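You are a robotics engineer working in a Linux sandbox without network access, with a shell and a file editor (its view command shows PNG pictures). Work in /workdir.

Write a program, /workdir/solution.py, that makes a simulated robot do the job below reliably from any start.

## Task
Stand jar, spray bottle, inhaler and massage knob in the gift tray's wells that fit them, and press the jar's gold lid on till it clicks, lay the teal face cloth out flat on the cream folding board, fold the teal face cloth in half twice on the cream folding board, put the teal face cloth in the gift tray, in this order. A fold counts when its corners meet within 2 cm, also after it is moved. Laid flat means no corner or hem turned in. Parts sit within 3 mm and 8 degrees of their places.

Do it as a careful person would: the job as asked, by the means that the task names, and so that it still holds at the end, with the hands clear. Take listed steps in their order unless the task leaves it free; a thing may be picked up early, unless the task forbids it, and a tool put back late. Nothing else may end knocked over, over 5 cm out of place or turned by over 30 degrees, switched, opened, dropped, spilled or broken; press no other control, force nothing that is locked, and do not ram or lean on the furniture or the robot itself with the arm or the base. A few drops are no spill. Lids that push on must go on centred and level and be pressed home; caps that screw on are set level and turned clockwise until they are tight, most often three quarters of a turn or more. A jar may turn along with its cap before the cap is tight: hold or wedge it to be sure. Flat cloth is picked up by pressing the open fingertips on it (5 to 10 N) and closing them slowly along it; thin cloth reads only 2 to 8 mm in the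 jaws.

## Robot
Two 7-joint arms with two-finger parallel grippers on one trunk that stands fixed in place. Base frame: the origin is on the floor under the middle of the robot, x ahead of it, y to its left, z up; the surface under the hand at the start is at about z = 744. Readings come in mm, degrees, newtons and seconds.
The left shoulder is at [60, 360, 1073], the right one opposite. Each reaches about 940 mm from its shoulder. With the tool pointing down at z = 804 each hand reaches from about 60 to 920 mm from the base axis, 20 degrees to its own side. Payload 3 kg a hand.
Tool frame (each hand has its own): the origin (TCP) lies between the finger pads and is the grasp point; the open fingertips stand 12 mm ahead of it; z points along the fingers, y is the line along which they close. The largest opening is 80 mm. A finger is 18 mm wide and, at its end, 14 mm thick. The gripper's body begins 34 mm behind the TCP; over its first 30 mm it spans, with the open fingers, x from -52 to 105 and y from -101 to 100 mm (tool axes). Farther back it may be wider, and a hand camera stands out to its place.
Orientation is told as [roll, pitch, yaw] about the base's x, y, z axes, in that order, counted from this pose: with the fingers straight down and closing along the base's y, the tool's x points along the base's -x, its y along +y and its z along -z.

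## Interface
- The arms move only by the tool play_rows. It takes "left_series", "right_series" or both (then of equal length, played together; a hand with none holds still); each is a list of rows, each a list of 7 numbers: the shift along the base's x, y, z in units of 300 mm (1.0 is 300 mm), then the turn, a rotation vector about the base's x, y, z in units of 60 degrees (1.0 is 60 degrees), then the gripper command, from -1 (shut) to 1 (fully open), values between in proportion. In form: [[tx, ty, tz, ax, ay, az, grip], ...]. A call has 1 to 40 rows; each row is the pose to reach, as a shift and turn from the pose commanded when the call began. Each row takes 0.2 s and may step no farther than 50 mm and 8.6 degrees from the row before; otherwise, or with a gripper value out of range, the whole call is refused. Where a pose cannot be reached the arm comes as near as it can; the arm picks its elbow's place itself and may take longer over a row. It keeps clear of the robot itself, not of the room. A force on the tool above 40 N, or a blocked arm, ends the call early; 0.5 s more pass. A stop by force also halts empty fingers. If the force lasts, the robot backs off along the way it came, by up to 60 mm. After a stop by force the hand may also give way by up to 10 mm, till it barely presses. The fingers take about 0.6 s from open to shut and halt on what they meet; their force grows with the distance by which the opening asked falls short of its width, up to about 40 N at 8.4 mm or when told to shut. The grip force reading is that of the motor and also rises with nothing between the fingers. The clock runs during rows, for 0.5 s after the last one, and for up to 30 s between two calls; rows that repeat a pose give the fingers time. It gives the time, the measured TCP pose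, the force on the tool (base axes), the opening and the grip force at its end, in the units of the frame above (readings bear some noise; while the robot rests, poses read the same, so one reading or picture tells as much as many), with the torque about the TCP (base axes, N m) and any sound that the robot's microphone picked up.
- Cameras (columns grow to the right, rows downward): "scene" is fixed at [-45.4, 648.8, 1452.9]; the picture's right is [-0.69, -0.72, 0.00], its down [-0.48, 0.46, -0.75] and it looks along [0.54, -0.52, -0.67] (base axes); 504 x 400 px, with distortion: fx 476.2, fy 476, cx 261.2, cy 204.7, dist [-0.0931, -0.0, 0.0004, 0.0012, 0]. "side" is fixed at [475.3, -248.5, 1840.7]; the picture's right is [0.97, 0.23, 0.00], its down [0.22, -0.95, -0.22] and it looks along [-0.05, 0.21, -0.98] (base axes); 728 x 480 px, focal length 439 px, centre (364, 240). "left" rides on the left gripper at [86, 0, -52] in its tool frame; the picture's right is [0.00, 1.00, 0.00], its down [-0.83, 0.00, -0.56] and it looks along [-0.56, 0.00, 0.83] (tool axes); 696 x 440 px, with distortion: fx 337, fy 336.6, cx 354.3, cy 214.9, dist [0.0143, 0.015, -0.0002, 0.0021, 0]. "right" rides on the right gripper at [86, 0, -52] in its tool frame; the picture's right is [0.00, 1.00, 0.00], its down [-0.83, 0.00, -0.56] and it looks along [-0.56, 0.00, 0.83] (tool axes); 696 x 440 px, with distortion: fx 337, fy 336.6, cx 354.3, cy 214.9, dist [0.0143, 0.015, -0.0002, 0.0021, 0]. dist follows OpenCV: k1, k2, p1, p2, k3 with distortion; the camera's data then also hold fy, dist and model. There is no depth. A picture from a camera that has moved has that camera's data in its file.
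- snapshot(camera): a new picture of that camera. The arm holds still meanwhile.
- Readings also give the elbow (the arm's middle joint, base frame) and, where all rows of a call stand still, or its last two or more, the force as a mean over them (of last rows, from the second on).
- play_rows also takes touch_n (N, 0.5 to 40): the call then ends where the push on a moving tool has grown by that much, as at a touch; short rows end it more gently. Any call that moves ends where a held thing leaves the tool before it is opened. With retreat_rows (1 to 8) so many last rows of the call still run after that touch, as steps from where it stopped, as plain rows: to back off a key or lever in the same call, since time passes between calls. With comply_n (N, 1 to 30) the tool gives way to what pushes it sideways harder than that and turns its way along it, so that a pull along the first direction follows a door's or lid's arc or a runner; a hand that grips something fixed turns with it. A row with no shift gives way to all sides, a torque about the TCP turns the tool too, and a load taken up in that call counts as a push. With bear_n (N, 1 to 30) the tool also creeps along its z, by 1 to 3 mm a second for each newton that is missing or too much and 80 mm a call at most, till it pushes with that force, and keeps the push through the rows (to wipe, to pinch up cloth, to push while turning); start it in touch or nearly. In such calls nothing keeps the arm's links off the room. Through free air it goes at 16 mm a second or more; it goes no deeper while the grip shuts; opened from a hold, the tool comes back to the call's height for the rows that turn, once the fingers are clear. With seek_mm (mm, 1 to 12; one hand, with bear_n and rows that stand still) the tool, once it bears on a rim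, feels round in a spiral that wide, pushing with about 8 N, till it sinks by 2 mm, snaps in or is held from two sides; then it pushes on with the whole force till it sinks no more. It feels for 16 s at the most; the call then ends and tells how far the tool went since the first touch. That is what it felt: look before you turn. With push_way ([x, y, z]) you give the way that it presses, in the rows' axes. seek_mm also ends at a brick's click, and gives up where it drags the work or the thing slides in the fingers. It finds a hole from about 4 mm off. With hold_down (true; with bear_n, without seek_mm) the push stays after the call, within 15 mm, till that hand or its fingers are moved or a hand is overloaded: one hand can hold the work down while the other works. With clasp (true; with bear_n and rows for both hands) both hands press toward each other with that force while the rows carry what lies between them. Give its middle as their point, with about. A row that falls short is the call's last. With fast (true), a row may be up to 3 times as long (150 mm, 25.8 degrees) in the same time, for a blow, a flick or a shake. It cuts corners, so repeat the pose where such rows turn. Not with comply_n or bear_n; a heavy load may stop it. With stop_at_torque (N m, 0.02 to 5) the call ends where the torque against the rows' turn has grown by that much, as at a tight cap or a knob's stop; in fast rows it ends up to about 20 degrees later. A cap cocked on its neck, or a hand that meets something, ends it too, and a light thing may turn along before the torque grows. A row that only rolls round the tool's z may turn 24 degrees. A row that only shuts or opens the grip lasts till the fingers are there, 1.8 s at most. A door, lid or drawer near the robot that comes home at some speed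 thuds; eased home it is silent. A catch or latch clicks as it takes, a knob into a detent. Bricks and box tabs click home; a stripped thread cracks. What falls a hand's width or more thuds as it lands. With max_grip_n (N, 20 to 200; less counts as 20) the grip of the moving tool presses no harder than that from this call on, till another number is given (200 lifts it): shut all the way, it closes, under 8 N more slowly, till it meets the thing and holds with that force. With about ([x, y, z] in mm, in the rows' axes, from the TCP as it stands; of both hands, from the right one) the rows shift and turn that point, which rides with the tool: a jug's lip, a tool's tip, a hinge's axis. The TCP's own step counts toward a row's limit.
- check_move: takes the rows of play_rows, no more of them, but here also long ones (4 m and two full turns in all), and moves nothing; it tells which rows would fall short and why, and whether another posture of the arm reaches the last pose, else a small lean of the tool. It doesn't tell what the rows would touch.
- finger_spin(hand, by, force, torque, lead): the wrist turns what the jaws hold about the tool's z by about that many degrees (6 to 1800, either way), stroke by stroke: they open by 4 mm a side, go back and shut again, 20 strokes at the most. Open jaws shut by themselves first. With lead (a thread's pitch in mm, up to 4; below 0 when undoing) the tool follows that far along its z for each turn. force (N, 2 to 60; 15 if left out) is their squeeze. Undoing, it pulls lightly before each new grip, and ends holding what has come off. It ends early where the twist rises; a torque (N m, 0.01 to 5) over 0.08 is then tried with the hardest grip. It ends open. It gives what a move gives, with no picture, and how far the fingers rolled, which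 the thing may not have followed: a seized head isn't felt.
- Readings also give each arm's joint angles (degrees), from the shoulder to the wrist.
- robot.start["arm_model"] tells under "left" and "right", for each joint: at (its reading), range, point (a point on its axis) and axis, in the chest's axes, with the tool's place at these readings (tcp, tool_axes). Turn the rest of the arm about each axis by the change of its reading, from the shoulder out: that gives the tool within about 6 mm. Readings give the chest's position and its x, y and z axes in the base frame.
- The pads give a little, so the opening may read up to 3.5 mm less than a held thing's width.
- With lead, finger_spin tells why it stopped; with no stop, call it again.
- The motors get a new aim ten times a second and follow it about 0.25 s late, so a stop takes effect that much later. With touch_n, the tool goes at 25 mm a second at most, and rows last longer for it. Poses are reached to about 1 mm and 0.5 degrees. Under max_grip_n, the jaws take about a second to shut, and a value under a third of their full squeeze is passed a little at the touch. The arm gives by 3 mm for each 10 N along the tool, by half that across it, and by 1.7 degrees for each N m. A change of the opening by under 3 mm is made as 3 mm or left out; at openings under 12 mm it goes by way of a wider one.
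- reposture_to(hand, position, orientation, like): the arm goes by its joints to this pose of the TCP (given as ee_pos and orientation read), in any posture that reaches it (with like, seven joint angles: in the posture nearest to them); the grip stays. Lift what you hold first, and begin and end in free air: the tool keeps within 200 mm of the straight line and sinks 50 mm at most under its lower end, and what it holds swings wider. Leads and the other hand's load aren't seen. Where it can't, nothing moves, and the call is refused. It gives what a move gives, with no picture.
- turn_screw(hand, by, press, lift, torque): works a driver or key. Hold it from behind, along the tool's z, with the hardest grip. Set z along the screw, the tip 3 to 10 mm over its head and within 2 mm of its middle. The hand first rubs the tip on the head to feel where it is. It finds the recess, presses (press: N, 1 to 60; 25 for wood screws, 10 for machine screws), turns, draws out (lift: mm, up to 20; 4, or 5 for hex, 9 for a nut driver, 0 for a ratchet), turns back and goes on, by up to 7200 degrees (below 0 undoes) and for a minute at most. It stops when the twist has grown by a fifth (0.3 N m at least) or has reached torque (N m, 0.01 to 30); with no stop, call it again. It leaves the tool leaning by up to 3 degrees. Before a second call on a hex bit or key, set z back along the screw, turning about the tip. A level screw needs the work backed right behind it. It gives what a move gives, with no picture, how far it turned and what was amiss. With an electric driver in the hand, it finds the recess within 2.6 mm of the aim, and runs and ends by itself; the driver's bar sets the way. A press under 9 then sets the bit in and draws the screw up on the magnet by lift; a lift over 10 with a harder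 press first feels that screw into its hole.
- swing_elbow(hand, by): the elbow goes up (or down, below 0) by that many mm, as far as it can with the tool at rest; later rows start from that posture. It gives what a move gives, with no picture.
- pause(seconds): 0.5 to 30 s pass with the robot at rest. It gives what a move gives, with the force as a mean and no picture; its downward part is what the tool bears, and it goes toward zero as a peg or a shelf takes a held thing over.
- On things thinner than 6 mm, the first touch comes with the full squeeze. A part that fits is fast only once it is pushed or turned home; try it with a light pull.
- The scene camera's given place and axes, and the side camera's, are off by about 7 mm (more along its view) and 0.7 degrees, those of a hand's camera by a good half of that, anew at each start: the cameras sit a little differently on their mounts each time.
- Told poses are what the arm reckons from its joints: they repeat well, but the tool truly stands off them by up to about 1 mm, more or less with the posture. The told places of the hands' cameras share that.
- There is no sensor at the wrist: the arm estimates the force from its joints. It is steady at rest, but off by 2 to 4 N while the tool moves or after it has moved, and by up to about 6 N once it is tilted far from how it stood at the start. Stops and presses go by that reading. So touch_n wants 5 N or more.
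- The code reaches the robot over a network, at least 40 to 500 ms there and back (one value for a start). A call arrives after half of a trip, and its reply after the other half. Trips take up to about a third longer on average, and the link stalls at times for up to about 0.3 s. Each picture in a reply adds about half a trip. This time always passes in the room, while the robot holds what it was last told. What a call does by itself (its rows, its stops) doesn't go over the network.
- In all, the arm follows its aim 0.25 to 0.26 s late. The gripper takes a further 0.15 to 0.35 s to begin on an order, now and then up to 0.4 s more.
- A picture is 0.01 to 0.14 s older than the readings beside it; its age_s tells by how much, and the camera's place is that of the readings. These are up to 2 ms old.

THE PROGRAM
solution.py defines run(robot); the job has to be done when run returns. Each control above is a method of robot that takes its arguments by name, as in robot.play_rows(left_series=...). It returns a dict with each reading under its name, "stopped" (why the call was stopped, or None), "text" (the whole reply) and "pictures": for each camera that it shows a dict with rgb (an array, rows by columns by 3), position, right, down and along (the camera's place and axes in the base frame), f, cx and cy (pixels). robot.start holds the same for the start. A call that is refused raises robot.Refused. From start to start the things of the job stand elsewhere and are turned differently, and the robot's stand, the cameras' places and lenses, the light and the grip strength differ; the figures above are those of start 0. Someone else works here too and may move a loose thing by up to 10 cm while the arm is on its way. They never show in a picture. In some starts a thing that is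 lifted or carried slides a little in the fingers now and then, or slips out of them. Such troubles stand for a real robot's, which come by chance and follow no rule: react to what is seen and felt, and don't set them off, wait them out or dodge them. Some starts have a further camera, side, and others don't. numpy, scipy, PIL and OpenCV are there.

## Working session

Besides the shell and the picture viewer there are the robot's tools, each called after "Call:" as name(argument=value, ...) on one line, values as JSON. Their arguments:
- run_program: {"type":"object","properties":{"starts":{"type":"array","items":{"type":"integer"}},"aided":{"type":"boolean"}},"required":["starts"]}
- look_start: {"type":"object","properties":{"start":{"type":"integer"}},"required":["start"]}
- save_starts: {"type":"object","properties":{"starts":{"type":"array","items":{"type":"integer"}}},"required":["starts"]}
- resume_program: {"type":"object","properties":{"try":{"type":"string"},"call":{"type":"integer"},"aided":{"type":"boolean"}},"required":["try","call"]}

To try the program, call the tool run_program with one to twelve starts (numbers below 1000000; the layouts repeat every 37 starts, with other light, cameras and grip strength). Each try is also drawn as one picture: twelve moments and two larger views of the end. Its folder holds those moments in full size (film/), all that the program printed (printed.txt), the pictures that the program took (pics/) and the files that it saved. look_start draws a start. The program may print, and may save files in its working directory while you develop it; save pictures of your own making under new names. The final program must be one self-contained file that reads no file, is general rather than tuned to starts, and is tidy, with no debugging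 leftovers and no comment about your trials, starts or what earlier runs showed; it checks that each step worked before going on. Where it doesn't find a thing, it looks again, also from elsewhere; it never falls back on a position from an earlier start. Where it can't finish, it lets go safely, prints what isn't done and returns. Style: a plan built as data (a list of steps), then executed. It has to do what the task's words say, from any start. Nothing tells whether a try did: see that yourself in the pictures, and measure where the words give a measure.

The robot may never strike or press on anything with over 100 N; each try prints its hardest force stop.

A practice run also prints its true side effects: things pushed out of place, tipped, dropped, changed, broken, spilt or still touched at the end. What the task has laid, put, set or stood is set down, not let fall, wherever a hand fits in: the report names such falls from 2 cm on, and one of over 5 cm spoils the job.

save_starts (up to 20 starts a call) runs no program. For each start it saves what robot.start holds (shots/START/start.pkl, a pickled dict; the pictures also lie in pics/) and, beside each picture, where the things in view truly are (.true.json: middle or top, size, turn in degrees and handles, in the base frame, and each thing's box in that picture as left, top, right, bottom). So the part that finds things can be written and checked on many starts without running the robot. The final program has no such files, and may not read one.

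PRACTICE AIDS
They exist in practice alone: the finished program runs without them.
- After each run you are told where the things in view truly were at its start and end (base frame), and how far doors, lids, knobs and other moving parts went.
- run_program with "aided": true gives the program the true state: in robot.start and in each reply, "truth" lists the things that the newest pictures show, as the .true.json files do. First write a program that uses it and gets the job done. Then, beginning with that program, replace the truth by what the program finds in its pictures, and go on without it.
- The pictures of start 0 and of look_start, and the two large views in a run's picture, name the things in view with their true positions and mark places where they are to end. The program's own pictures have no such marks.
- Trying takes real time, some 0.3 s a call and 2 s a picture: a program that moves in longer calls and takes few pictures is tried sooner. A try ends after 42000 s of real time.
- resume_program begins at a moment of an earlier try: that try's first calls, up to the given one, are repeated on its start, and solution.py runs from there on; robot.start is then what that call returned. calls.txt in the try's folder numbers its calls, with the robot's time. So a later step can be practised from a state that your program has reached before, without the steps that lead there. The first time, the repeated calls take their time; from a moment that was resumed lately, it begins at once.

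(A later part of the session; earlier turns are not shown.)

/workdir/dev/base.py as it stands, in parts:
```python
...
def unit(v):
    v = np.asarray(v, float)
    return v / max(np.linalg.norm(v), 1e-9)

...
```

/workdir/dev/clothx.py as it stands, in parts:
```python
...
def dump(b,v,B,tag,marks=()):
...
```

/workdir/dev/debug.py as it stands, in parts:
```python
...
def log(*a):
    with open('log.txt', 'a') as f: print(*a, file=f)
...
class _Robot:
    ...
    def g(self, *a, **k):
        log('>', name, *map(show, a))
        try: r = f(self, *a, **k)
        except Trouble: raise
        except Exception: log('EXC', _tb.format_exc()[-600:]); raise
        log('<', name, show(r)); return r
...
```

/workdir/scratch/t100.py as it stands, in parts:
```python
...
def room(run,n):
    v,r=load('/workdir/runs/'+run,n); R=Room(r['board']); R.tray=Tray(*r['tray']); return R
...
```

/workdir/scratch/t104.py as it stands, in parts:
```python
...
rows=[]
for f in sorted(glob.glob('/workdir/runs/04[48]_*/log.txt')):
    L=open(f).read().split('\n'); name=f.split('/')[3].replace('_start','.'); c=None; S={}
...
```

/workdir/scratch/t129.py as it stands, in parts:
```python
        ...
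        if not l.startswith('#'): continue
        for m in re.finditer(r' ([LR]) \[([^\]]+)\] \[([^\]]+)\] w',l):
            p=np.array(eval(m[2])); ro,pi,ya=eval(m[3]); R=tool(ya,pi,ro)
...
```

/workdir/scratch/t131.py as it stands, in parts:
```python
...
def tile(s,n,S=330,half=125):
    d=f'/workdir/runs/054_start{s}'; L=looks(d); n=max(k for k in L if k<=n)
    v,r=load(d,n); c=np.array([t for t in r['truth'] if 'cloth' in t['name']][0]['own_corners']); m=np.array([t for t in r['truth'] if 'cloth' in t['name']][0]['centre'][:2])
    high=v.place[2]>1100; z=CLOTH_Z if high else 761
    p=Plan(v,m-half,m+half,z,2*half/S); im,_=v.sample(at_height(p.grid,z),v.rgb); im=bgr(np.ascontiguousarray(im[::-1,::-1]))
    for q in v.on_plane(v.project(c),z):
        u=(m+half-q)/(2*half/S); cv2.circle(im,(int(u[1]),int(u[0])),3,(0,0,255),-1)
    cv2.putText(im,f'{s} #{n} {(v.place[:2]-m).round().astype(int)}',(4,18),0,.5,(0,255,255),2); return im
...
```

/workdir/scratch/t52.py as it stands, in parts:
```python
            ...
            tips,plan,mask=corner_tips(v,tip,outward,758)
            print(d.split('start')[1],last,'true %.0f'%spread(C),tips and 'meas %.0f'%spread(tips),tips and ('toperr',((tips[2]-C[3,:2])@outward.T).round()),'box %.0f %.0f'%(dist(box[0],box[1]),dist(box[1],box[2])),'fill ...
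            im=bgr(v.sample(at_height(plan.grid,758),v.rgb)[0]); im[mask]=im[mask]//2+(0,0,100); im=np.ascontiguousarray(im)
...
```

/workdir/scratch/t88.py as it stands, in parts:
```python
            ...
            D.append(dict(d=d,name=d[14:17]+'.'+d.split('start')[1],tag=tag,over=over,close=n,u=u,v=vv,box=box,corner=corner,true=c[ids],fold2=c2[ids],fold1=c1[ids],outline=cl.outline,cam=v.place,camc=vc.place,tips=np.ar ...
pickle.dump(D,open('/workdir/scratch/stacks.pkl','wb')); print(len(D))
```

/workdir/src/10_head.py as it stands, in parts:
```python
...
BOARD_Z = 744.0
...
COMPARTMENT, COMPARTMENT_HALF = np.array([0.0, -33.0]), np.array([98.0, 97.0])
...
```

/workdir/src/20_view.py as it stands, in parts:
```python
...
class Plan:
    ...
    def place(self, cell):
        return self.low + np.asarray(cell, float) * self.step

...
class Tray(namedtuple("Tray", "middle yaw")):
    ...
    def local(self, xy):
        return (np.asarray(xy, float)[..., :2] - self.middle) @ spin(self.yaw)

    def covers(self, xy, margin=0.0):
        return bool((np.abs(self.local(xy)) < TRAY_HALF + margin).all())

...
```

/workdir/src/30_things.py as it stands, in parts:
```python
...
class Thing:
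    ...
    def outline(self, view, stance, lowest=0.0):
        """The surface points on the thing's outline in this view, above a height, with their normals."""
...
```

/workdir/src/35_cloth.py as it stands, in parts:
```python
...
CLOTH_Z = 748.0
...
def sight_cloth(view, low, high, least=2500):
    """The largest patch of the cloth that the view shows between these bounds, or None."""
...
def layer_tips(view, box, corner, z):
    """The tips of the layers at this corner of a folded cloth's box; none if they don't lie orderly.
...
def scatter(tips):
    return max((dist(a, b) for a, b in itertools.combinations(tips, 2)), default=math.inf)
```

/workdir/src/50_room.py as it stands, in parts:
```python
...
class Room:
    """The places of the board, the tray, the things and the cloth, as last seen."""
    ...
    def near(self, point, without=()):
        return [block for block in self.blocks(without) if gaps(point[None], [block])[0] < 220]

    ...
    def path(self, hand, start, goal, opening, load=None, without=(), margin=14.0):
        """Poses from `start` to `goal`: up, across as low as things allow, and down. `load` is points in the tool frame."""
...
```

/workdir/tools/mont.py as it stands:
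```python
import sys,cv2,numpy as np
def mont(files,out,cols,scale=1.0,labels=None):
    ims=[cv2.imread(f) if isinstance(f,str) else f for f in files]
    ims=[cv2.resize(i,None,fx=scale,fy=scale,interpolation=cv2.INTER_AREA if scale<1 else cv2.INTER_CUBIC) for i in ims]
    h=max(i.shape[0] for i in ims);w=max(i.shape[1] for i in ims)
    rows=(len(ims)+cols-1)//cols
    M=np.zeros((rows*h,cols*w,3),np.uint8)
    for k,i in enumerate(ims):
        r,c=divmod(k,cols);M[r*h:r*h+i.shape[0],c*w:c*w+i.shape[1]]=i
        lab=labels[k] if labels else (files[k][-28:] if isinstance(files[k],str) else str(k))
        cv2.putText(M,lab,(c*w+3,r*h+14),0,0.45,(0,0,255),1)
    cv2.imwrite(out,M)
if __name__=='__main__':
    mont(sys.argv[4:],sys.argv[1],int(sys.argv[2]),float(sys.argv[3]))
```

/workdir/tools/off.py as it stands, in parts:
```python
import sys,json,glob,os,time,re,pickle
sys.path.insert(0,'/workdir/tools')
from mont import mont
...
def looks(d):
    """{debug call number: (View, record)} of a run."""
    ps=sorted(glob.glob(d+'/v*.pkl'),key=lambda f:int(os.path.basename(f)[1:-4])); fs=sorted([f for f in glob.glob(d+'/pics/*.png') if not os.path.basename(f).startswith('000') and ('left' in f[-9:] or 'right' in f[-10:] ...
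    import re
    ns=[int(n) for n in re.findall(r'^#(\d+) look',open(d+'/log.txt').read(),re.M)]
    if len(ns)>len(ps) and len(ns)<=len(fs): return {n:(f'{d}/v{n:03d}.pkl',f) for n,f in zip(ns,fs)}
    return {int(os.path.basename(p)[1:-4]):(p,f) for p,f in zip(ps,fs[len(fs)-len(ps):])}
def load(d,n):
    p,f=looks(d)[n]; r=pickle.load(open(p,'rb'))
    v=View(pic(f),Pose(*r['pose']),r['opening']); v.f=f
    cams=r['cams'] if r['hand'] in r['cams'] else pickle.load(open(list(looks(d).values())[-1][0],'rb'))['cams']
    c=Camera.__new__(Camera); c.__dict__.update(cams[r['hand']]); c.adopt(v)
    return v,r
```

View /workdir/scratch/a.png

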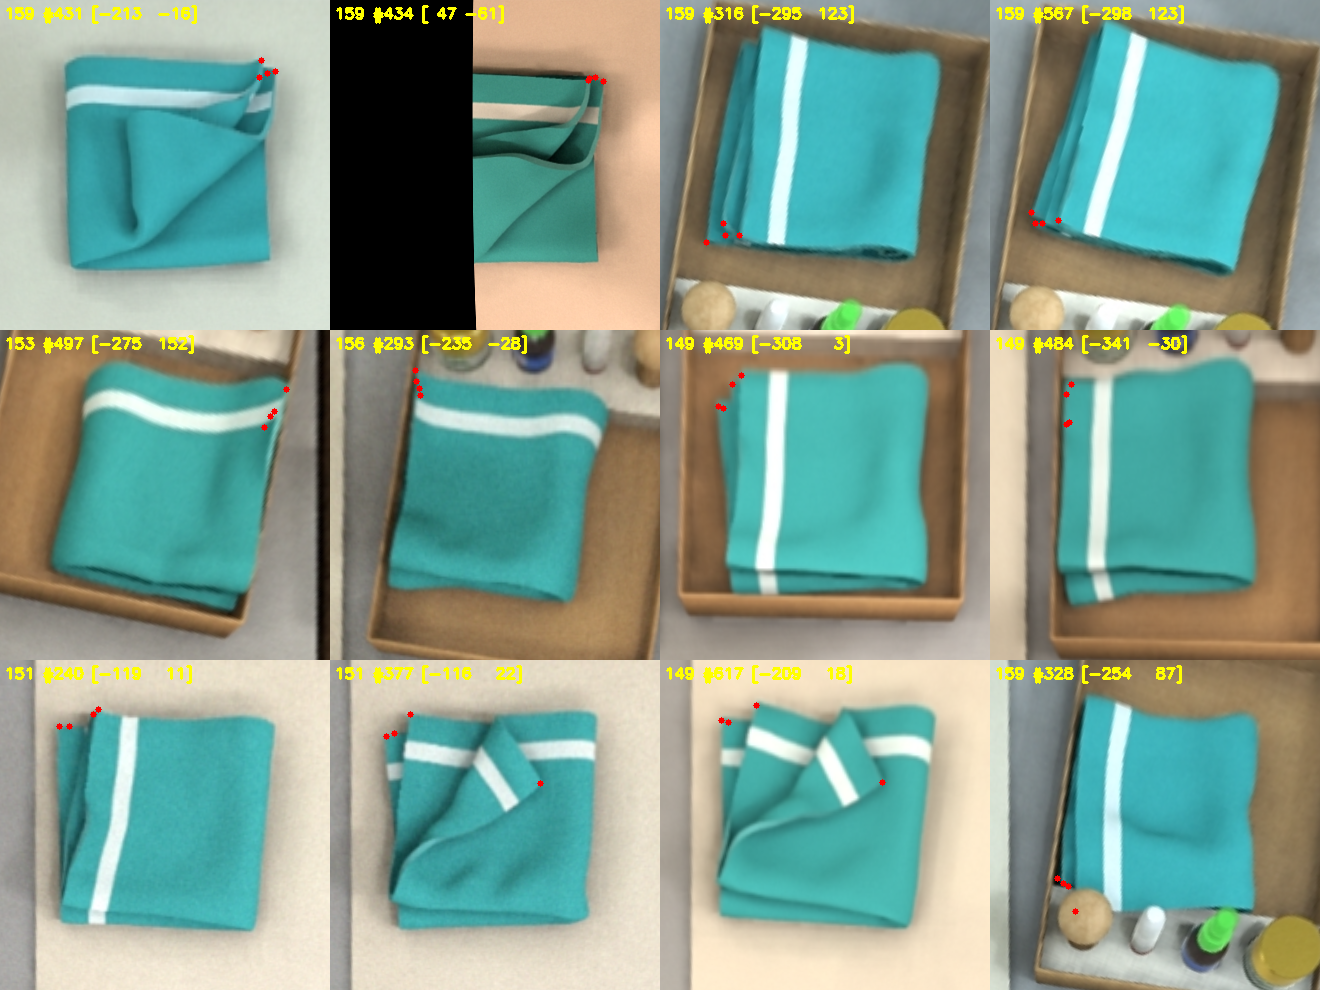

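```bash
cd /workdir; grep -n "class Plan" -A24 src/20_view.py; cat > scratch/t132.py <<'EOF'
import sys; sys.path.insert(0,'/workdir/tools')
from off import *
import itertools
D=[]
for d in sorted(glob.glob('/workdir/runs/04[48]_*')+glob.glob('/workdir/runs/054_*')):
    ns=[]; phase=None; box=None; slid=False
    try: L=looks(d)
    except Exception as e: continue
    for l in open(d+'/log.txt'):
        m=re.match(r'#(\d+) look',l)
        if m: ns.append(int(m[1]))
        m=re.match(r'> (fold_again|even_out|stow|fold_once)',l)
        if m: phase=m[1]; slid=False
        if l.startswith('> slide'): slid=True
        if l.startswith('box '):
            box=np.array([[float(x) for x in g.split()] for g in re.findall(r'\[([^\]]+)\]',l)]); nb=ns[-1]
        if l.startswith('stack') or l.startswith('inside'):
            try:
                hv,r=load(d,nb); room=Room(r['board']); cl=sight_cloth(hv,room.low-90,room.high+30)
                e=dict(run=os.path.basename(d),n=nb,kind=l.split()[0],phase=phase+('2' if slid else ''),box=box,eye=hv.place,outline=cl.outline,tray=r['tray'],side=r['extra']['side'])
                e['true']=np.array([t for t in r['truth'] if 'cloth' in t['name']][0]['own_corners'])
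                e['foot']={}
                for top in (760,764,768,772):
                    k=(hv.place[2]-top)/(hv.place[2]-CLOTH_Z); near,far=(hv.place[:2]+(cl.outline-hv.place[:2])*s for s in (k,1/k))
                    e['foot'][top]=np.vstack([near[cl.covers(near)],cl.outline[cl.covers(far)]])
                if e['kind']=='stack':
                    v,_=load(d,ns[-1]); e['tips']=np.array(layer_tips(v,box,1+(e['side']>0),BOARD_Z+17))
                D.append(e)
            except Exception as ex: print(d,nb,repr(ex)[:80])
pickle.dump(D,open('scratch/stacks.pkl','wb')); print(len(D))
EOF
timeout 560 python3 scratch/t132.py | tail -5
```

```text
104:class Plan:
105-    """A view redrawn from above at one height: rows run along x, columns along y."""
106-
107-    def __init__(self, view, low, high, z, step=1.0):
108-        self.low, self.step = np.array(low, float), step
109-        self.grid = np.stack(np.meshgrid(np.arange(low[0], high[0], step), np.arange(low[1], high[1], step),
110-                                         indexing="ij"), -1)
111-        self.colour, self.seen = view.sample(at_height(self.grid, z))
112-
113-    def cell(self, xy):
114-        return (np.asarray(xy, float) - self.low) / self.step
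115-
116-    def place(self, cell):
117-        return self.low + np.asarray(cell, float) * self.step
118-
119-    def read(self, image, xy):
120-        return ndimage.map_coordinates(image, np.moveaxis(self.cell(xy), -1, 0), order=1, mode="constant")
121-
122-
123-def find_edges(view, points, outward, reach, least):
124-    """From each point look along `outward` for the steepest fall in brightness.
125-
126-    Returns the pixels of these edges and which of the points have a clear one.
127-    """
128-    offsets = np.linspace(-reach, reach, 49)
/workdir/runs/048_start145 281 KeyError(281)
/workdir/runs/048_start145 281 KeyError(281)
/workdir/runs/048_start145 293 KeyError(293)
/workdir/runs/048_start145 293 KeyError(293)
76
```

```bash
cd /workdir; cat > scratch/t133.py <<'EOF'
import sys; sys.path.insert(0,'/workdir/tools')
from off import *
import itertools
D=pickle.load(open('scratch/stacks.pkl','rb'))
def H(c): return scatter([p[:2] for p in c])
for ph in ('fold_again','even_out','even_out2'):
    print(ph)
    for e in D:
        if e['kind']!='stack' or e['phase']!=ph or not len(e['tips']): continue
        box=e['box']; corner=1+(e['side']>0); a,o=unit(box[1]-box[0]),unit(box[corner]-box[3-corner])
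        c=e['true'][e['true'][:,2].argsort()][:,:2]; t=e['tips']
        if H(c)>50: continue
        m=t.mean(0)@a
        hid=[(p[(box[corner]-p)@o<50]@a).min()+142-m for p in (e['outline'],e['foot'][764],e['foot'][772])]
        print(' ',e['run'][2:3]+e['run'][-4:].replace('t','_'),'true %2.0f (s %2.0f o %2.0f)'%(H(c),np.ptp(c@a),np.ptp(c@o)),'seen %2.0f (s %2.0f o %2.0f)'%(scatter(list(t)),np.ptp(t@a),np.ptp(t@o)),'hid',np.round(hid).astype(int),'low2 %3.0f'%((c[:2]@a).min()-m),'tipsmin %3.0f'%((t@a).min()-m),'eye %4.0f'%((e['eye'][:2]-box.mean(0))@a))
print('inside')
for e in D:
    if e['kind']=='inside':
        tr=Tray(*e['tray']); r=[]
        for p in (e['outline'],e['foot'][764],e['foot'][772]):
            s=sorted(cv2.minAreaRect(p.astype(np.float32))[1]); r.append('%3.0f %3.0f in %3.0f'%(*s,(np.abs(tr.local(p)-COMPARTMENT)-COMPARTMENT_HALF).max()))
        if max(cv2.minAreaRect(e['outline'].astype(np.float32))[1])>168 or (np.abs(tr.local(e['outline'])-COMPARTMENT)-COMPARTMENT_HALF).max()>6 or min(cv2.minAreaRect(e['foot'][772].astype(np.float32))[1])<138: print(' ',e['run'][-3:],e['phase'],' | '.join(r),'true %.0f'%H(e['true']))
EOF
python3 scratch/t133.py; ls runs/044_start118 runs/048_start134 | grep -c pkl
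```

```text
fold_again
  4_149 true 16 (s  6 o 16) seen 15 (s  6 o 15) hid [-5 -5 -5] low2  -3 tipsmin  -3 eye -222
  4_150 true 12 (s  3 o 12) seen 13 (s  5 o 13) hid [-6 -5 -4] low2  -2 tipsmin  -2 eye  -45
  4_151 true 31 (s  9 o 31) seen 30 (s  7 o 30) hid [-8 -9 -9] low2  -5 tipsmin  -2 eye -122
  4_151 true 10 (s  4 o  9) seen 11 (s  6 o 11) hid [-4 -5 -5] low2   0 tipsmin  -3 eye -123
  4_152 true 15 (s  3 o 15) seen 20 (s  5 o 20) hid [-7 -7 -7] low2  -5 tipsmin  -2 eye -129
  4_152 true  9 (s  9 o  8) seen 13 (s  8 o 13) hid [-6 -6 -6] low2  -1 tipsmin  -4 eye -132
  4_153 true 14 (s 10 o 12) seen 20 (s 11 o 19) hid [-3 -3 -3] low2  -2 tipsmin  -6 eye -210
  4_153 true 14 (s 11 o 11) seen 18 (s  8 o 17) hid [-5 -5 -5] low2  -0 tipsmin  -4 eye -214
  4_153 true 14 (s 12 o 14) seen 17 (s 11 o 15) hid [-2 -2 -2] low2   2 tipsmin  -6 eye -217
  4_154 true 11 (s  9 o 11) seen 14 (s 12 o 10) hid [-3 -3 -3] low2   1 tipsmin  -7 eye -129
  4_155 true 10 (s  4 o 10) seen 15 (s  5 o 15) hid [-7 -6 -5] low2   1 tipsmin  -2 eye  -45
  4_156 true 11 (s  9 o  8) seen 14 (s  8 o 13) hid [-3 -2 -1] low2   1 tipsmin  -4 eye  -42
  4_156 true 13 (s  4 o 13) seen 18 (s  7 o 17) hid [-4 -3 -2] low2  -2 tipsmin  -4 eye  -43
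  4_156 true 12 (s  4 o 12) seen 12 (s  5 o 12) hid [-6 -7 -7] low2  -4 tipsmin  -3 eye -130
  4_157 true  8 (s  5 o  8) seen 10 (s  7 o  9) hid [-5 -5 -4] low2   0 tipsmin  -4 eye  -53
  4_158 true  9 (s  8 o  8) seen 14 (s 11 o 12) hid [-4 -4 -4] low2   1 tipsmin  -6 eye -128
  4_159 true  8 (s  4 o  8) seen 13 (s  5 o 13) hid [-3 -3 -3] low2   1 tipsmin  -3 eye -217
  4_159 true 12 (s  4 o 12) seen 57 (s  2 o 57) hid [-1 -1 -1] low2  -0 tipsmin  -1 eye -214
  4_159 true 11 (s 10 o 11) seen 12 (s 11 o  9) hid [0 0 0] low2   4 tipsmin  -6 eye -220
  4_160 true 10 (s  9 o  8) seen 18 (s 12 o 15) hid [-3 -3 -3] low2  -0 tipsmin  -7 eye -130
even_out
  4_149 true 24 (s 14 o 20) seen 23 (s 12 o 21) hid [-7 -7 -7] low2 -11 tipsmin  -7 eye -319
  4_150 true 15 (s  9 o 13) seen 13 (s  3 o 13) hid [-3 -3 -3] low2   1 tipsmin  -1 eye -180
  4_152 true 16 (s 14 o 12) seen 12 (s  9 o 10) hid [1 1 1] low2   2 tipsmin  -5 eye -124
  4_153 true 12 (s  4 o 12) seen 20 (s  4 o 20) hid [-7 -7 -7] low2  -6 tipsmin  -2 eye -311
  4_153 true 18 (s  9 o 15) seen 17 (s  8 o 17) hid [-3 -3 -3] low2  -4 tipsmin  -4 eye -307
  4_154 true 21 (s  5 o 21) seen 26 (s 10 o 25) hid [-2 -2 -2] low2  -2 tipsmin  -6 eye -214
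  4_155 true 14 (s  8 o 12) seen 12 (s  8 o 12) hid [-2 -2 -2] low2   1 tipsmin  -4 eye -216
  4_156 true 15 (s 11 o 10) seen 21 (s 11 o 20) hid [-5 -5 -5] low2  -3 tipsmin  -6 eye -206
  4_156 true 17 (s  6 o 16) seen 17 (s  5 o 17) hid [-8 -8 -9] low2  -5 tipsmin  -2 eye -206
  4_156 true 10 (s  9 o 10) seen 12 (s  6 o 11) hid [-3 -4 -4] low2  -7 tipsmin  -4 eye -207
  4_157 true  9 (s  8 o  8) seen 15 (s 10 o 10) hid [2 2 2] low2  -3 tipsmin  -5 eye -222
  4_158 true 10 (s  3 o 10) seen 15 (s  6 o 14) hid [-3 -3 -3] low2  -3 tipsmin  -3 eye -190
  4_159 true 23 (s  8 o 23) seen 26 (s  3 o 26) hid [-25 -10  -3] low2  -3 tipsmin  -1 eye  322
  4_159 true 23 (s  9 o 21) seen 20 (s  4 o 20) hid [-23  -8   0] low2  -5 tipsmin  -2 eye  332
  4_160 true 11 (s 10 o 10) seen 17 (s  9 o 17) hid [2 2 2] low2   5 tipsmin  -4 eye -227
even_out2
  4_150 true  9 (s  9 o  6) seen 10 (s  9 o  9) hid [-7 -7 -7] low2  -2 tipsmin  -5 eye -178
  4_152 true 15 (s 13 o  8) seen  8 (s  7 o  6) hid [-2 -2 -2] low2   2 tipsmin  -4 eye -123
  4_153 true 11 (s 10 o  5) seen 14 (s 10 o 11) hid [-3 -3 -4] low2  -6 tipsmin  -5 eye -306
  4_154 true  8 (s  2 o  8) seen 13 (s  9 o 12) hid [-5 -5 -5] low2  -0 tipsmin  -5 eye -216
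  4_155 true 11 (s  7 o 10) seen 11 (s  6 o 10) hid [-5 -5 -5] low2   1 tipsmin  -3 eye -197
  4_157 true  8 (s  8 o  4) seen 14 (s 14 o  7) hid [-4 -4 -4] low2  -5 tipsmin  -8 eye -220
  4_158 true  5 (s  3 o  4) seen  9 (s  7 o  5) hid [-7 -7 -7] low2  -3 tipsmin  -4 eye -186
  4_159 true 35 (s 31 o 17) seen 24 (s 17 o 17) hid [-16  -3   3] low2 -19 tipsmin -11 eye  275
  4_159 true 39 (s 37 o 12) seen 15 (s 13 o  9) hid [-16  -4   3] low2 -21 tipsmin  -7 eye  275
  4_160 true 12 (s 12 o  3) seen 12 (s 10 o  8) hid [-4 -4 -4] low2   2 tipsmin  -6 eye -223
inside
  149 stow 157 169 in  -7 | 151 155 in -12 | 148 148 in -12 true 24
  149 even_out2 149 184 in  30 | 144 168 in  14 | 142 160 in   6 true 26
  153 even_out2 150 179 in  11 | 144 164 in   5 | 142 157 in   2 true 4
  153 even_out2 153 169 in   9 | 147 155 in   2 | 144 149 in  -1 true 11
  156 even_out2 146 168 in  16 | 140 156 in   5 | 136 151 in  -1 true 2
  156 even_out2 147 175 in  18 | 142 164 in   6 | 139 159 in   1 true 18
  159 even_out2 149 157 in   8 | 144 144 in   8 | 138 141 in   8 true 35
  159 stow 157 164 in  15 | 149 152 in   0 | 142 149 in  -7 true 23
  159 even_out2 149 155 in   7 | 142 144 in   7 | 136 141 in   7 true 39
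161
```

```bash
cd /workdir; ls src; wc -l src/*; cat src/70_fold.py
```

```text
10_head.py
20_view.py
30_things.py
35_cloth.py
40_arms.py
50_room.py
60_job.py
65_rigid.py
70_fold.py
90_run.py
   143 src/10_head.py
   302 src/20_view.py
   292 src/30_things.py
   162 src/35_cloth.py
   172 src/40_arms.py
   284 src/50_room.py
   213 src/60_job.py
   354 src/65_rigid.py
   403 src/70_fold.py
    40 src/90_run.py
  2365 total


# ---------------------------------------------------------------- spreading, folding and stowing the cloth

ROUNDS = 20
MEETING_ONCE, MEETING_TWICE = 23.0, 19.0    # how far apart the tips of a good fold are seen
RESERVE = 3.0       # in the tray they are to lie closer by this much, less a millimetre for each setback
CREASE_TO_TIP = 142.0
MOST_BUCKLE = 24.0  # how far the longest layer may be pushed up the tray's wall
HALF, QUARTER = (156, 302), (158, 158)      # the sides of the folded cloth

FIRST_SKEW = 10.0   # the first fold is made askew, since the second one leaves its outer layer short
STRICTER_AHEAD = (1.5, 1.0)     # so a miss ahead weighs more in it than one to the side

# A pinch: the jaws' opening; how far inside the edge its middle lies; the roll that brings the outer finger down
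# beside the layers; how far it draws the cloth toward the edge; how far beyond the TCP the edge falls when let go;
# and the least width that the jaws read with all layers in them.
Bite = namedtuple("Bite", "opening depth roll drag lead least")
RIDGE = Bite(CLOTH_BITE, 0, 0, 0, 0, 2)
ONE_LAYER = Bite(CLOTH_BITE, 16, 4, 12, 32, 2)
CORNER_TIP = Bite(32.0, 12, 5, 10, 23, 2)
TWO_LAYERS = Bite(CLOTH_BITE, 16, 8, 15, 31, 6.4)
FOUR_LAYERS = Bite(56.0, 24, 12, 0, 43, 10.2)

Handling = namedtuple("Handling", "cost pinches bite paths")     # each path begins with the pose of its pinch


def has_sides(box, sides):
    return bool((np.abs(np.linalg.norm(box[1:3] - box[:2], axis=1) - sides) < 20).all())


def best(plans, good_enough=45):
    """The first of these plans that is good enough, else the best."""
    found = []
    for plan in plans:
        found.append(plan)
        if plan.cost < good_enough:
            break
    return min(found, key=first)


def allow_for_lean(path, inward, height):
    """A leaning hand holds the cloth beside its TCP, and it lets the edge fall farther ahead, as does a raised one."""
    ahead, aside = at_height([inward, across(inward)], 0)
    overshoot = max(40 * (path[-1].R[:, 2] @ ahead - 0.2), 0) + 0.4 * (path[-1].p[2] - BOARD_Z - height)
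    path = [shifted(pose, -20 * (pose.R[:, 2] @ aside) * aside) for pose in path]
    return path[:-2] + [shifted(pose, -overshoot * ahead) for pose in path[-2:]]


class Folder(Packer):
    """Handles the cloth: each move is planned from a fresh picture, and judged by the next."""

    def __init__(self, robot):
        super().__init__(robot)
        self.cloth = None
        self.misses = []
        self.side = None        # where the second fold leaves the corners: 1 at the left, -1 at the right
        self.ahead = None       # in the tray, the direction of the cloth that lay ahead on the board

    def see_cloth(self, near=None):
        """Look straight down on the whole cloth."""
        room = self.room
        if near is None:
            near = np.mean([block[:2] for block in room.cloth], 0) if room.cloth else room.board
        for _ in range(3):
            cloth = self.note_cloth(self.view_of(at_height(near, BOARD_Z), 450)) \
                or self.search(self.note_cloth, near - room.board, "face cloth")
            aside, near = dist(cloth.middle, near), cloth.middle
            if aside < (90 if cloth.whole else 10):
                break
        self.cloth = cloth
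        return cloth

    def misgiving(self, pinch):
        return sum(60 for place in self.misses if dist(place, pinch.edge) < 20)

    def handling(self, pinches, ways, bite=ONE_LAYER):
        """The best way for hands to make these pinches and pass these (point, turn about the vertical)."""
        options = {hand: [] for hand in pinches}
        for hand, pinch in pinches.items():
            for yaw, (cost, pose) in {yaw: (cost, pose) for cost, yaw, pose in self.room.pinching(hand, pinch, bite)[::-1]}.items():
                if all(max(abs(yaw), abs(yaw + change)) <= MOST_YAW for _, change in ways[hand]):
                    costs, poses = zip(*(self.room.reaching(hand, point, yaw + change) for point, change in ways[hand]))
                    options[hand].append((cost + self.misgiving(pinch) + max(costs), [pose, *poses]))
        found = [Handling(math.inf, pinches, bite, None)]
        for choice in itertools.product(*options.values()):
            paths = {hand: path for hand, (_, path) in zip(options, choice)}
            gap = min(hands_apart(dict(zip(paths, poses)), bite.opening) for poses in zip(*paths.values())) if len(paths) > 1 else 99
            if gap > 18:
                found.append(Handling(sum(map(first, choice)) + max(45 - gap, 0), pinches, bite, paths))
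        return min(found, key=first)

    def pinch(self, plan):
        """Take hold of the cloth. Returns whether all hands of the plan have it."""
        arms, poses = self.arms, {}
        if len(plan.paths) == 1:
            self.park(OTHER[next(iter(plan.paths))])
        for hand in sorted(plan.paths, key=lambda hand: -dist(arms.pose(hand).p, PARK[hand].p)):
            edge, inward = plan.pinches[hand]
            if self.follow(hand, shifted(plan.paths[hand][0], 90 * UP), plan.bite.opening):
                self.misses += 4 * [edge]
                return False
            close = sight_cloth(arms.look(hand), edge - 70, edge + 70, 400)
            found = close and (edge if plan.bite is RIDGE and close.covers(edge[None]) else close.pinch_near(edge).edge)
            log('pinch error', close and found - edge) #DBG
            if close is None or dist(found, edge) > 16:
                self.misses.append(edge)
                return False
            poses[hand] = shifted(plan.paths[hand][0], at_height(inward * ((found - edge) @ inward), 0))
        arms.pinch(poses, plan.bite.opening)
        missed = [plan.pinches[hand].edge for hand in poses if arms.width(hand) < plan.bite.least]
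        if missed:
            self.misses += missed
            arms.move({hand: [shifted(arms.pose(hand), 10 * UP)] for hand in poses})
            self.release(poses, plan.bite.opening)
        return not missed

    def release(self, hands, opening):
        arms = self.arms
        arms.play({hand: [(arms.pose(hand), opening)] for hand in hands})
        arms.move({hand: [shifted(arms.pose(hand), 90 * UP)] for hand in hands}, step=30.0)

    def handle(self, plan, halt=None, step=30.0):
        """Pinch, carry and let go as planned, resting at the pose `halt`. Returns whether all went through."""
        arms = self.arms
        if plan.cost == math.inf:
            raise Trouble("the hands find no way to take the face cloth")
        if not self.pinch(plan):
            return False
        stop = None
        if halt:
            stop = arms.move({hand: path[1:halt + 1] for hand, path in plan.paths.items()}, step=step)
            if not stop:
                arms.play({hand: [(path[halt], 0.0)] * 5 for hand, path in plan.paths.items()})
        if not stop:
            stop = arms.move({hand: path[(halt or 0) + 1:] for hand, path in plan.paths.items()}, step=step)
        if stop and any(arms.width(hand) > 2 for hand in plan.paths):
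            arms.move({hand: [shifted(arms.pose(hand), 30 * UP), shifted(path[-1], 70 * UP), shifted(path[-1], 15 * UP)]
                       for hand, path in plan.paths.items()}, step=step)
        self.release(plan.paths, plan.bite.opening)
        self.misses.clear()
        return not stop

    # Spreading. Hung from any point, the cloth trails a corner; hung from a corner, the opposite one; hung from a
    # corner and from a point beside the opposite one, two neighbouring corners; and hung from these it is flat.

    def flat_middle(self):
        return self.room.board + (-22, np.clip((170 - self.room.board[1]) / 4, -22, 22))

    def lay_flat(self):
        moves = ((self.sheet_plans, self.flat_middle()), (self.triangle_plans, self.room.board + (-60, 30)),
                 (self.trail_plans, self.room.board + (-60, 50)))
        near, history = None, []
        for _ in range(ROUNDS):
            cloth = self.see_cloth(near)
            tips = cloth.square()
            if tips is not None and (np.abs(tips - self.room.board) < BOARD_HALF).all():
                cost, self.side = min(self.foldings(tips))
                if cost < math.inf:
                    return True
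            for plans, place in moves:
                plan = None if history[-3:] == [plans] * 3 else min(plans(cloth), key=first, default=None)
                if plan and plan.cost < 650:
                    history.append(plans)
                    near = place if self.handle(plan, halt=3) else None
                    break
            else:
                history.clear()
        raise Trouble("the face cloth did not come to lie flat")

    def drape(self, pinches, span, depth, end):
        """Lift the cloth with both hands `span` apart, and draw it from the table's near edge up to `end`."""
        line = pinches["left"].edge - pinches["right"].edge
        change, start = wrap(90 - heading(line)), self.room.low[0] - 10
        middle = (pinches["left"].edge + pinches["right"].edge) / 2
        ways = {}
        for hand, (edge, inward) in pinches.items():
            y = end[1] + SIDE[hand] * span / 2
            halfway = (middle + (start, end[1])) / 2 + SIDE[hand] * np.linalg.norm(line) / 2 * direction(90 - change / 2)
            ways[hand] = [(at_height(edge + 15 * inward, BOARD_Z + 80), 0), (at_height(halfway, BOARD_Z + 0.8 * depth), change / 2)]
            ways[hand] += [(np.array([x, y, BOARD_Z + height]), change) for x, height in (
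                (start, depth + 30), (start + 100, depth - 35), (max(end[0] - 90, start + 150), 85), (end[0], 26))]
        return self.handling(pinches, ways)

    def sheet_plans(self, cloth):
        """Take a corner, and the one at the other end of its hem."""
        for corner, hem in itertools.product(cloth.corners, (0, 1)):
            along, inward = corner.hems[hem], corner.hems[1 - hem]
            ends = [(50 * (other_hem != hem) + 50 * (other.hems[1 - other_hem] @ inward < 0.3), other.tip, other.pinch(other_hem))
                    for other in cloth.corners for other_hem in (0, 1) if -other.hems[other_hem] @ unit(other.tip - corner.tip) > 0.8]
            ends += [(120, bulge.edge, bulge) for bulge in cloth.bulges()[:3] if unit(bulge.edge - corner.tip) @ along > 0.96]
            for doubt, tip, pinch in ends:
                length, line = dist(tip, corner.tip), unit(tip - corner.tip)
                doubt += CLOTH_SIDE - length + 2 * max(55 - cloth.hem_run(corner, 1 - hem), 0)
                if line @ along > 0.8 and 0.72 < length / CLOTH_SIDE < 1.04 and abs(line[1]) > 0.35 and doubt < 220:
                    pinches = dict(zip(HANDS, sorted((corner.pinch(hem), pinch), key=lambda p: -p.edge[1])))
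                    plan = self.drape(pinches, CLOTH_SIDE - 2 * CORNER_INSET - 10, CLOTH_SIDE - 20,
                                      self.flat_middle() + (CLOTH_SIDE / 2 - ONE_LAYER.lead, 0))
                    yield plan._replace(cost=plan.cost + doubt)

    def triangle_plans(self, cloth):
        """Take one end of a long-drawn cloth, and its edge beside the other end."""
        left, right = sorted(cloth.ends(), key=lambda pinch: -pinch.edge[1])
        if dist(left.edge, right.edge) < 1.12 * CLOTH_SIDE or unit(left.edge - right.edge)[1] < 0.35:
            return
        for hand, end, other in (("right", right, left), ("left", left, right)):
            places = [(200, end.edge + 80 * spin(angle) @ unit(other.edge - end.edge)) for angle in (-40, 40)]
            for corner, hem in itertools.product(cloth.corners, (0, 1)):
                run = min(cloth.hem_run(corner, hem) - 15, 100)
                if dist(corner.tip, end.edge) < 45 and run >= 45:
                    places.append((2 * (100 - run), corner.tip + run * corner.hems[hem]))
            for doubt, place in places:
                beside = cloth.pinch_near(place)
                span = max(dist(other.edge, beside.edge) - 25, CLOTH_SIDE)
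                end = self.room.board + (60, span / 2 - 90) - np.clip((self.room.board[1] - 75) / 150, 0, 1) * np.array([45, 55])
                plan = self.drape({hand: beside, OTHER[hand]: other}, span, 250, end)
                yield plan._replace(cost=plan.cost + doubt + 50 * (hand == "left"))

    def trail_plans(self, cloth):
        """Take a corner, a bulge or any of the cloth, and draw it out from the board's near right to its far left."""
        start, way = self.room.board + (-175, -140), direction(62)
        holds = [(0, Pinch(corner.tip + 4 * corner.hems.sum(0), unit(corner.hems.sum(0))), ONE_LAYER) for corner in cloth.corners]
        holds += [(100 + 15 * rank, pinch, ONE_LAYER) for rank, pinch in enumerate(cloth.bulges()[:5])]
        holds += [(300, Pinch(cloth.middle + 30 * way, -way), RIDGE) for way in ring(8)]
        for (penalty, pinch, bite), hand, share in itertools.product(holds, HANDS, (1.0, 0.7)):
            if share < 1 and plan.cost < math.inf:
                continue
            for extra, change in ((0, wrap(heading(-way) - heading(pinch.inward))), (30, wrap(heading(way) - heading(pinch.inward), 180))):
                ways = [(at_height(pinch.edge + 20 * pinch.inward, BOARD_Z + 90), 0),
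                        (at_height(0.7 * pinch.edge + 0.3 * start, BOARD_Z + 390), change / 2)]
                ways += [(at_height(start + share * along * way, BOARD_Z + height), change)
                         for along, height in ((0, 430), (20, 370), (130, 345), (270, 255), (370, 130), (415, 34))]
                plan = self.handling({hand: pinch}, {hand: ways}, bite)
                yield plan._replace(cost=plan.cost + penalty + extra + 400 * (1 - share))
            if plan.cost < 40 and hand == HANDS[0] and share == 1:
                return

    # Folding and stowing.

    def turn_over(self, pinches, targets, bite, height):
        """Bring pinched edges over onto their targets, letting go at that height."""
        ways = {}
        for hand, (edge, inward) in pinches.items():
            start, end = edge + 16 * inward, targets[hand] - (bite.drag + bite.lead) * unit(targets[hand] - edge)
            ways[hand] = [(at_height(start + share * (end - start), BOARD_Z + up), 0)
                          for share, up in ((0.1, 65), (0.35, 105), (0.65, 105), (0.92, height + 30), (1, height))]
        plan = self.handling(pinches, ways, bite)
        return plan._replace(paths=plan.paths and {hand: allow_for_lean(path, pinches[hand].inward, height) for hand, path in plan.paths.items()})

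    def first_fold(self, tips, side):
        """Both hands bring the near corners onto the far ones. The second fold is to go to that side."""
        pinches, targets = {}, {}
        for hand, (near, far, other) in zip(HANDS, (tips[[3, 2, 0]], tips[[0, 1, 3]])):
            inset = CORNER_INSET * unit(other - near)
            pinches[hand] = Pinch(near + inset, unit(far - near))
            beyond = 4.0 if side == SIDE[hand] else 1.5
            targets[hand] = far + inset + side * FIRST_SKEW * unit(tips[2] - tips[1]) + beyond * unit(far - near)
        return self.turn_over(pinches, targets, CORNER_TIP, 28)

    def second_folds(self, box, side):
        """One hand brings a short edge onto the one at that side, holding it near its two corners."""
        ahead = unit(box[1] - box[0])
        for inset, hand in itertools.product((45, 60, 30, 80, 100), HANDS):
            edge, target = (box[1:3] - inset * ahead)[::side]
            plan = self.turn_over({hand: Pinch(edge, unit(target - edge))}, {hand: target + 5 * ahead}, TWO_LAYERS, 36)
            yield plan._replace(cost=plan.cost + 2 * abs(inset - 45))

    def towing(self, hand, pinch, ways):
        """The best way to pass these (point, turn about the vertical, roll) at the slant of the pinch, lest the layers shear."""
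        found, blocks = [Handling(math.inf, {hand: pinch}, FOUR_LAYERS, None)], self.room.hard_blocks()
        for cost, yaw, pose in self.room.pinching(hand, pinch, FOUR_LAYERS):
            if all(abs(yaw + change) <= MOST_YAW for _, change, _ in ways):
                poses = [Pose(point, turn(UP, change) @ turn(at_height(across(pinch.inward), 0), roll) @ pose.R) for point, change, roll in ways]
                cost += self.misgiving(pinch) + max(self.room.crowding(hand, pose, CLOTH_BITE, blocks) for pose in poses)
                found.append(found[0]._replace(cost=cost, paths={hand: [pose, *poses]}))
        return min(found, key=first)

    def stowings(self, box, side):
        """One hand takes the folded cloth by its last fold and tows it in over the tray's rim, which draws each layer taut."""
        tray, spine = self.room.tray, (box[:2] if side > 0 else box[2:]).mean(0)
        middle, inward = tray.point(COMPARTMENT), unit(box.mean(0) - spine)
        end = dist(spine, box.mean(0)) - FOUR_LAYERS.lead
        entry, *others = sorted((direction(tray.yaw + angle) for angle in (0, 180, 90)), key=lambda way: way[1])
        courses = [(0, entry, 260), (25, entry, 190), *((150, way, 130) for way in (entry, *others))]
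        for (penalty, way, run_up), ease, off_middle in itertools.product(courses, (0, 10), (0, 18, -18)):
            change, shift = wrap(heading(way) - heading(-inward)), off_middle * unit(box[1] - box[0])
            ways = [(at_height(spine + shift + along * inward, BOARD_Z + height), 0, 0) for along, height in ((45, 100), (70, 215))]
            ways += [(at_height(middle + spin(change) @ shift + along * way, TRAY_FLOOR_Z + height), change, roll) for along, height, roll in (
                (-run_up, 215, 0), (-run_up, 178, 0), (-0.62 * run_up, 122, 0), (-0.33 * run_up, 85, 4),
                (end - 24, 62 + ease / 2, 12), (end - ease / 2, 36 + ease, 12 + ease / 2))]
            for hand in self.nearest_hands((spine + middle) / 2):
                plan = self.towing(hand, Pinch(spine + shift, inward), ways)
                yield plan._replace(cost=plan.cost + penalty + 2 * ease + abs(off_middle))

    def foldings(self, tips):
        """For each side to which the second fold may go, what the folding and stowing of a flat cloth would cost."""
        half = np.array([tips[:2].mean(0), tips[1], tips[2], tips[2:].mean(0)]) - 10 * unit(tips[1] - tips[0])
        for side in (-1, 1):
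            quarter = (half + half[[3, 2, 2, 3] if side > 0 else [0, 1, 1, 0]]) / 2 - 10 * side * unit(tips[2] - tips[1])
            costs = [self.first_fold(tips, side).cost, best(self.second_folds(half, side)).cost, best(self.stowings(quarter, side)).cost]
            yield sum(costs), side

    def see_tips(self, box, corner):
        """Look down on a corner of the folded cloth, as steeply as the wall allows, for the tips of its layers."""
        tip, views = at_height(box[corner], BOARD_Z + 17), []
        for hand, yaw, back in itertools.product(HANDS, (0, 90, -90), (0, 30, 60, 90)):
            pose = self.room.viewpoint(hand, tip - (back, 0, 0), 210, yaw)
            if pose is not None:
                aside = dist((pose.p + pose.R @ CAMERA_SPOT)[:2], tip[:2])
                views.append((aside + abs(yaw) / 2 + max(30 - reach_left(hand, pose), 0) + dist(tip, SHOULDER[hand]) / 20, hand, pose))
        _, hand, pose = min(views, key=first)
        self.travel(hand, pose)
        return layer_tips(self.arms.look(hand), box, corner, tip[2])

    def see_stack(self, box):
        """The tips of the twice folded cloth. A half that lies hidden under the other shows by its crease."""
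        corner, outline = 1 + (self.side > 0), self.cloth.outline
        ahead, out = unit(box[1] - box[0]), unit(box[corner] - box[3 - corner])
        hidden = (outline[(box[corner] - outline) @ out < 50] @ ahead).min() + CREASE_TO_TIP
        tips = self.see_tips(box, corner)
        if tips and hidden < (tips @ ahead).min():
            tips.append(np.mean(tips, 0) + (hidden - np.mean(tips @ ahead)) * ahead)
        log('stack', round(min(scatter(tips), 99), 1), len(tips)) #DBG
        return np.array(tips)

    def see_box(self, near, ahead=(1, 0)):
        box = self.see_cloth(near).box(ahead)
        log('box', *box, dist(box[0], box[1]), dist(box[1], box[2]), self.cloth.area) #DBG
        return box

    def fold_once(self):
        tips = self.cloth.square()
        self.handle(self.first_fold(tips, self.side), step=24.0)
        box = self.see_box(tips[1:3].mean(0) - (70, 0))
        return has_sides(box, HALF) and all(scatter([tip * STRICTER_AHEAD for tip in self.see_tips(box, corner)]) < MEETING_ONCE
                                            for corner in (1, 2))

    def fold_again(self):
        box = self.cloth.box((1, 0))
        for _ in range(3):
            done = self.handle(best(self.second_folds(box, self.side)), step=24.0)
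            box = self.see_box(box.mean(0) + (0, done * self.side * CLOTH_SIDE / 4))
            if done or not has_sides(box, HALF):
                break
        return has_sides(box, QUARTER) and scatter(self.see_stack(box)) < MEETING_TWICE

    def see_stowed(self, margin):
        """Whether the folded cloth lies in the tray's compartment, to within that margin."""
        tray = self.room.tray
        box = self.see_box(tray.point(COMPARTMENT), self.ahead)
        log('inside', np.abs(tray.local(self.cloth.outline) - COMPARTMENT).max(0)) #DBG
        return has_sides(box, QUARTER) and (np.abs(tray.local(self.cloth.outline) - COMPARTMENT) < COMPARTMENT_HALF + margin).all()

    def stow(self):
        box = self.cloth.box((1, 0))
        self.see_tray()
        for _ in range(3):
            plan = best(self.stowings(box, self.side))
            if self.handle(plan, halt=4, step=24.0):
                break
            box = self.see_box(box.mean(0))
            if not has_sides(box, QUARTER):
                return False
        (path,) = plan.paths.values()
        self.ahead = spin(angles_of(path[-1].R)[0] - angles_of(path[0].R)[0]) @ (box[1] - box[0])
        self.see_tray()
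        return self.see_stowed(18)

    def slide(self, box, shift, change):
        """Shift the folded cloth, and turn it about its middle, under the shut fingertips. Its layers go as one."""
        arms, room, ways = self.arms, self.room, []
        for hand, yaw in itertools.product(HANDS, (0, 45, -45, 90, -90)):
            cost, start = room.reaching(hand, at_height(box.mean(0), BOARD_Z + 27), yaw)
            end = Pose(start.p + at_height(shift, 0), turn(UP, change) @ start.R)
            ways.append((cost + room.crowding(hand, end, 0, room.hard_blocks()) + abs(yaw) / 10, hand, start, end))
        cost, hand, start, end = min(ways, key=first)
        if cost == math.inf or self.travel(hand, shifted(start, 35 * UP), 0.0):
            return
        arms.go(hand, shifted(start, 12 * UP))
        arms.go(hand, shifted(start, -10 * UP), touch_n=5)
        sunk = arms.pose(hand).p - start.p
        arms.play({hand: [(shifted(between(start, end, share), sunk), 0.0) for share in (0, *np.linspace(0, 1, 11), 1)]},
                  bear_n=4, push_way=[0, 0, -1])
        arms.go(hand, shifted(arms.pose(hand), 50 * UP), step=20.0)

    def even_out(self):
        """Slide the cloth against the walls that its corners face, till the shortest layers have come up with the others."""
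        tray, box = self.room.tray, self.cloth.box(self.ahead)
        tips = self.see_stack(box)
        if not len(tips):
            return False
        lengthwise, sideways = self.side * unit(box[2] - box[1]), unit(box[1] - box[0])
        change, shift = wrap(tray.yaw - heading(lengthwise), 90), np.zeros(2)
        for facing, tolerance in ((lengthwise, 0), (sideways, 11)):
            out = spin(change) @ facing
            wall = (tray.point(COMPARTMENT) - box.mean(0)) @ out + COMPARTMENT_HALF[0]
            tip_gaps, edge_gaps = (wall - (points - box.mean(0)) @ facing for points in (tips, box))
            log('gaps', tip_gaps, edge_gaps.min()) #DBG
            if np.ptp(tip_gaps) > tolerance:
                shift += min(tip_gaps.max() - 2, edge_gaps.min() + MOST_BUCKLE) * out
        self.slide(box, shift, change)
        limit = MEETING_TWICE - max(RESERVE - self.setbacks, 0)
        return self.see_stowed(12) and scatter(self.see_stack(self.cloth.box(self.ahead))) < limit
```

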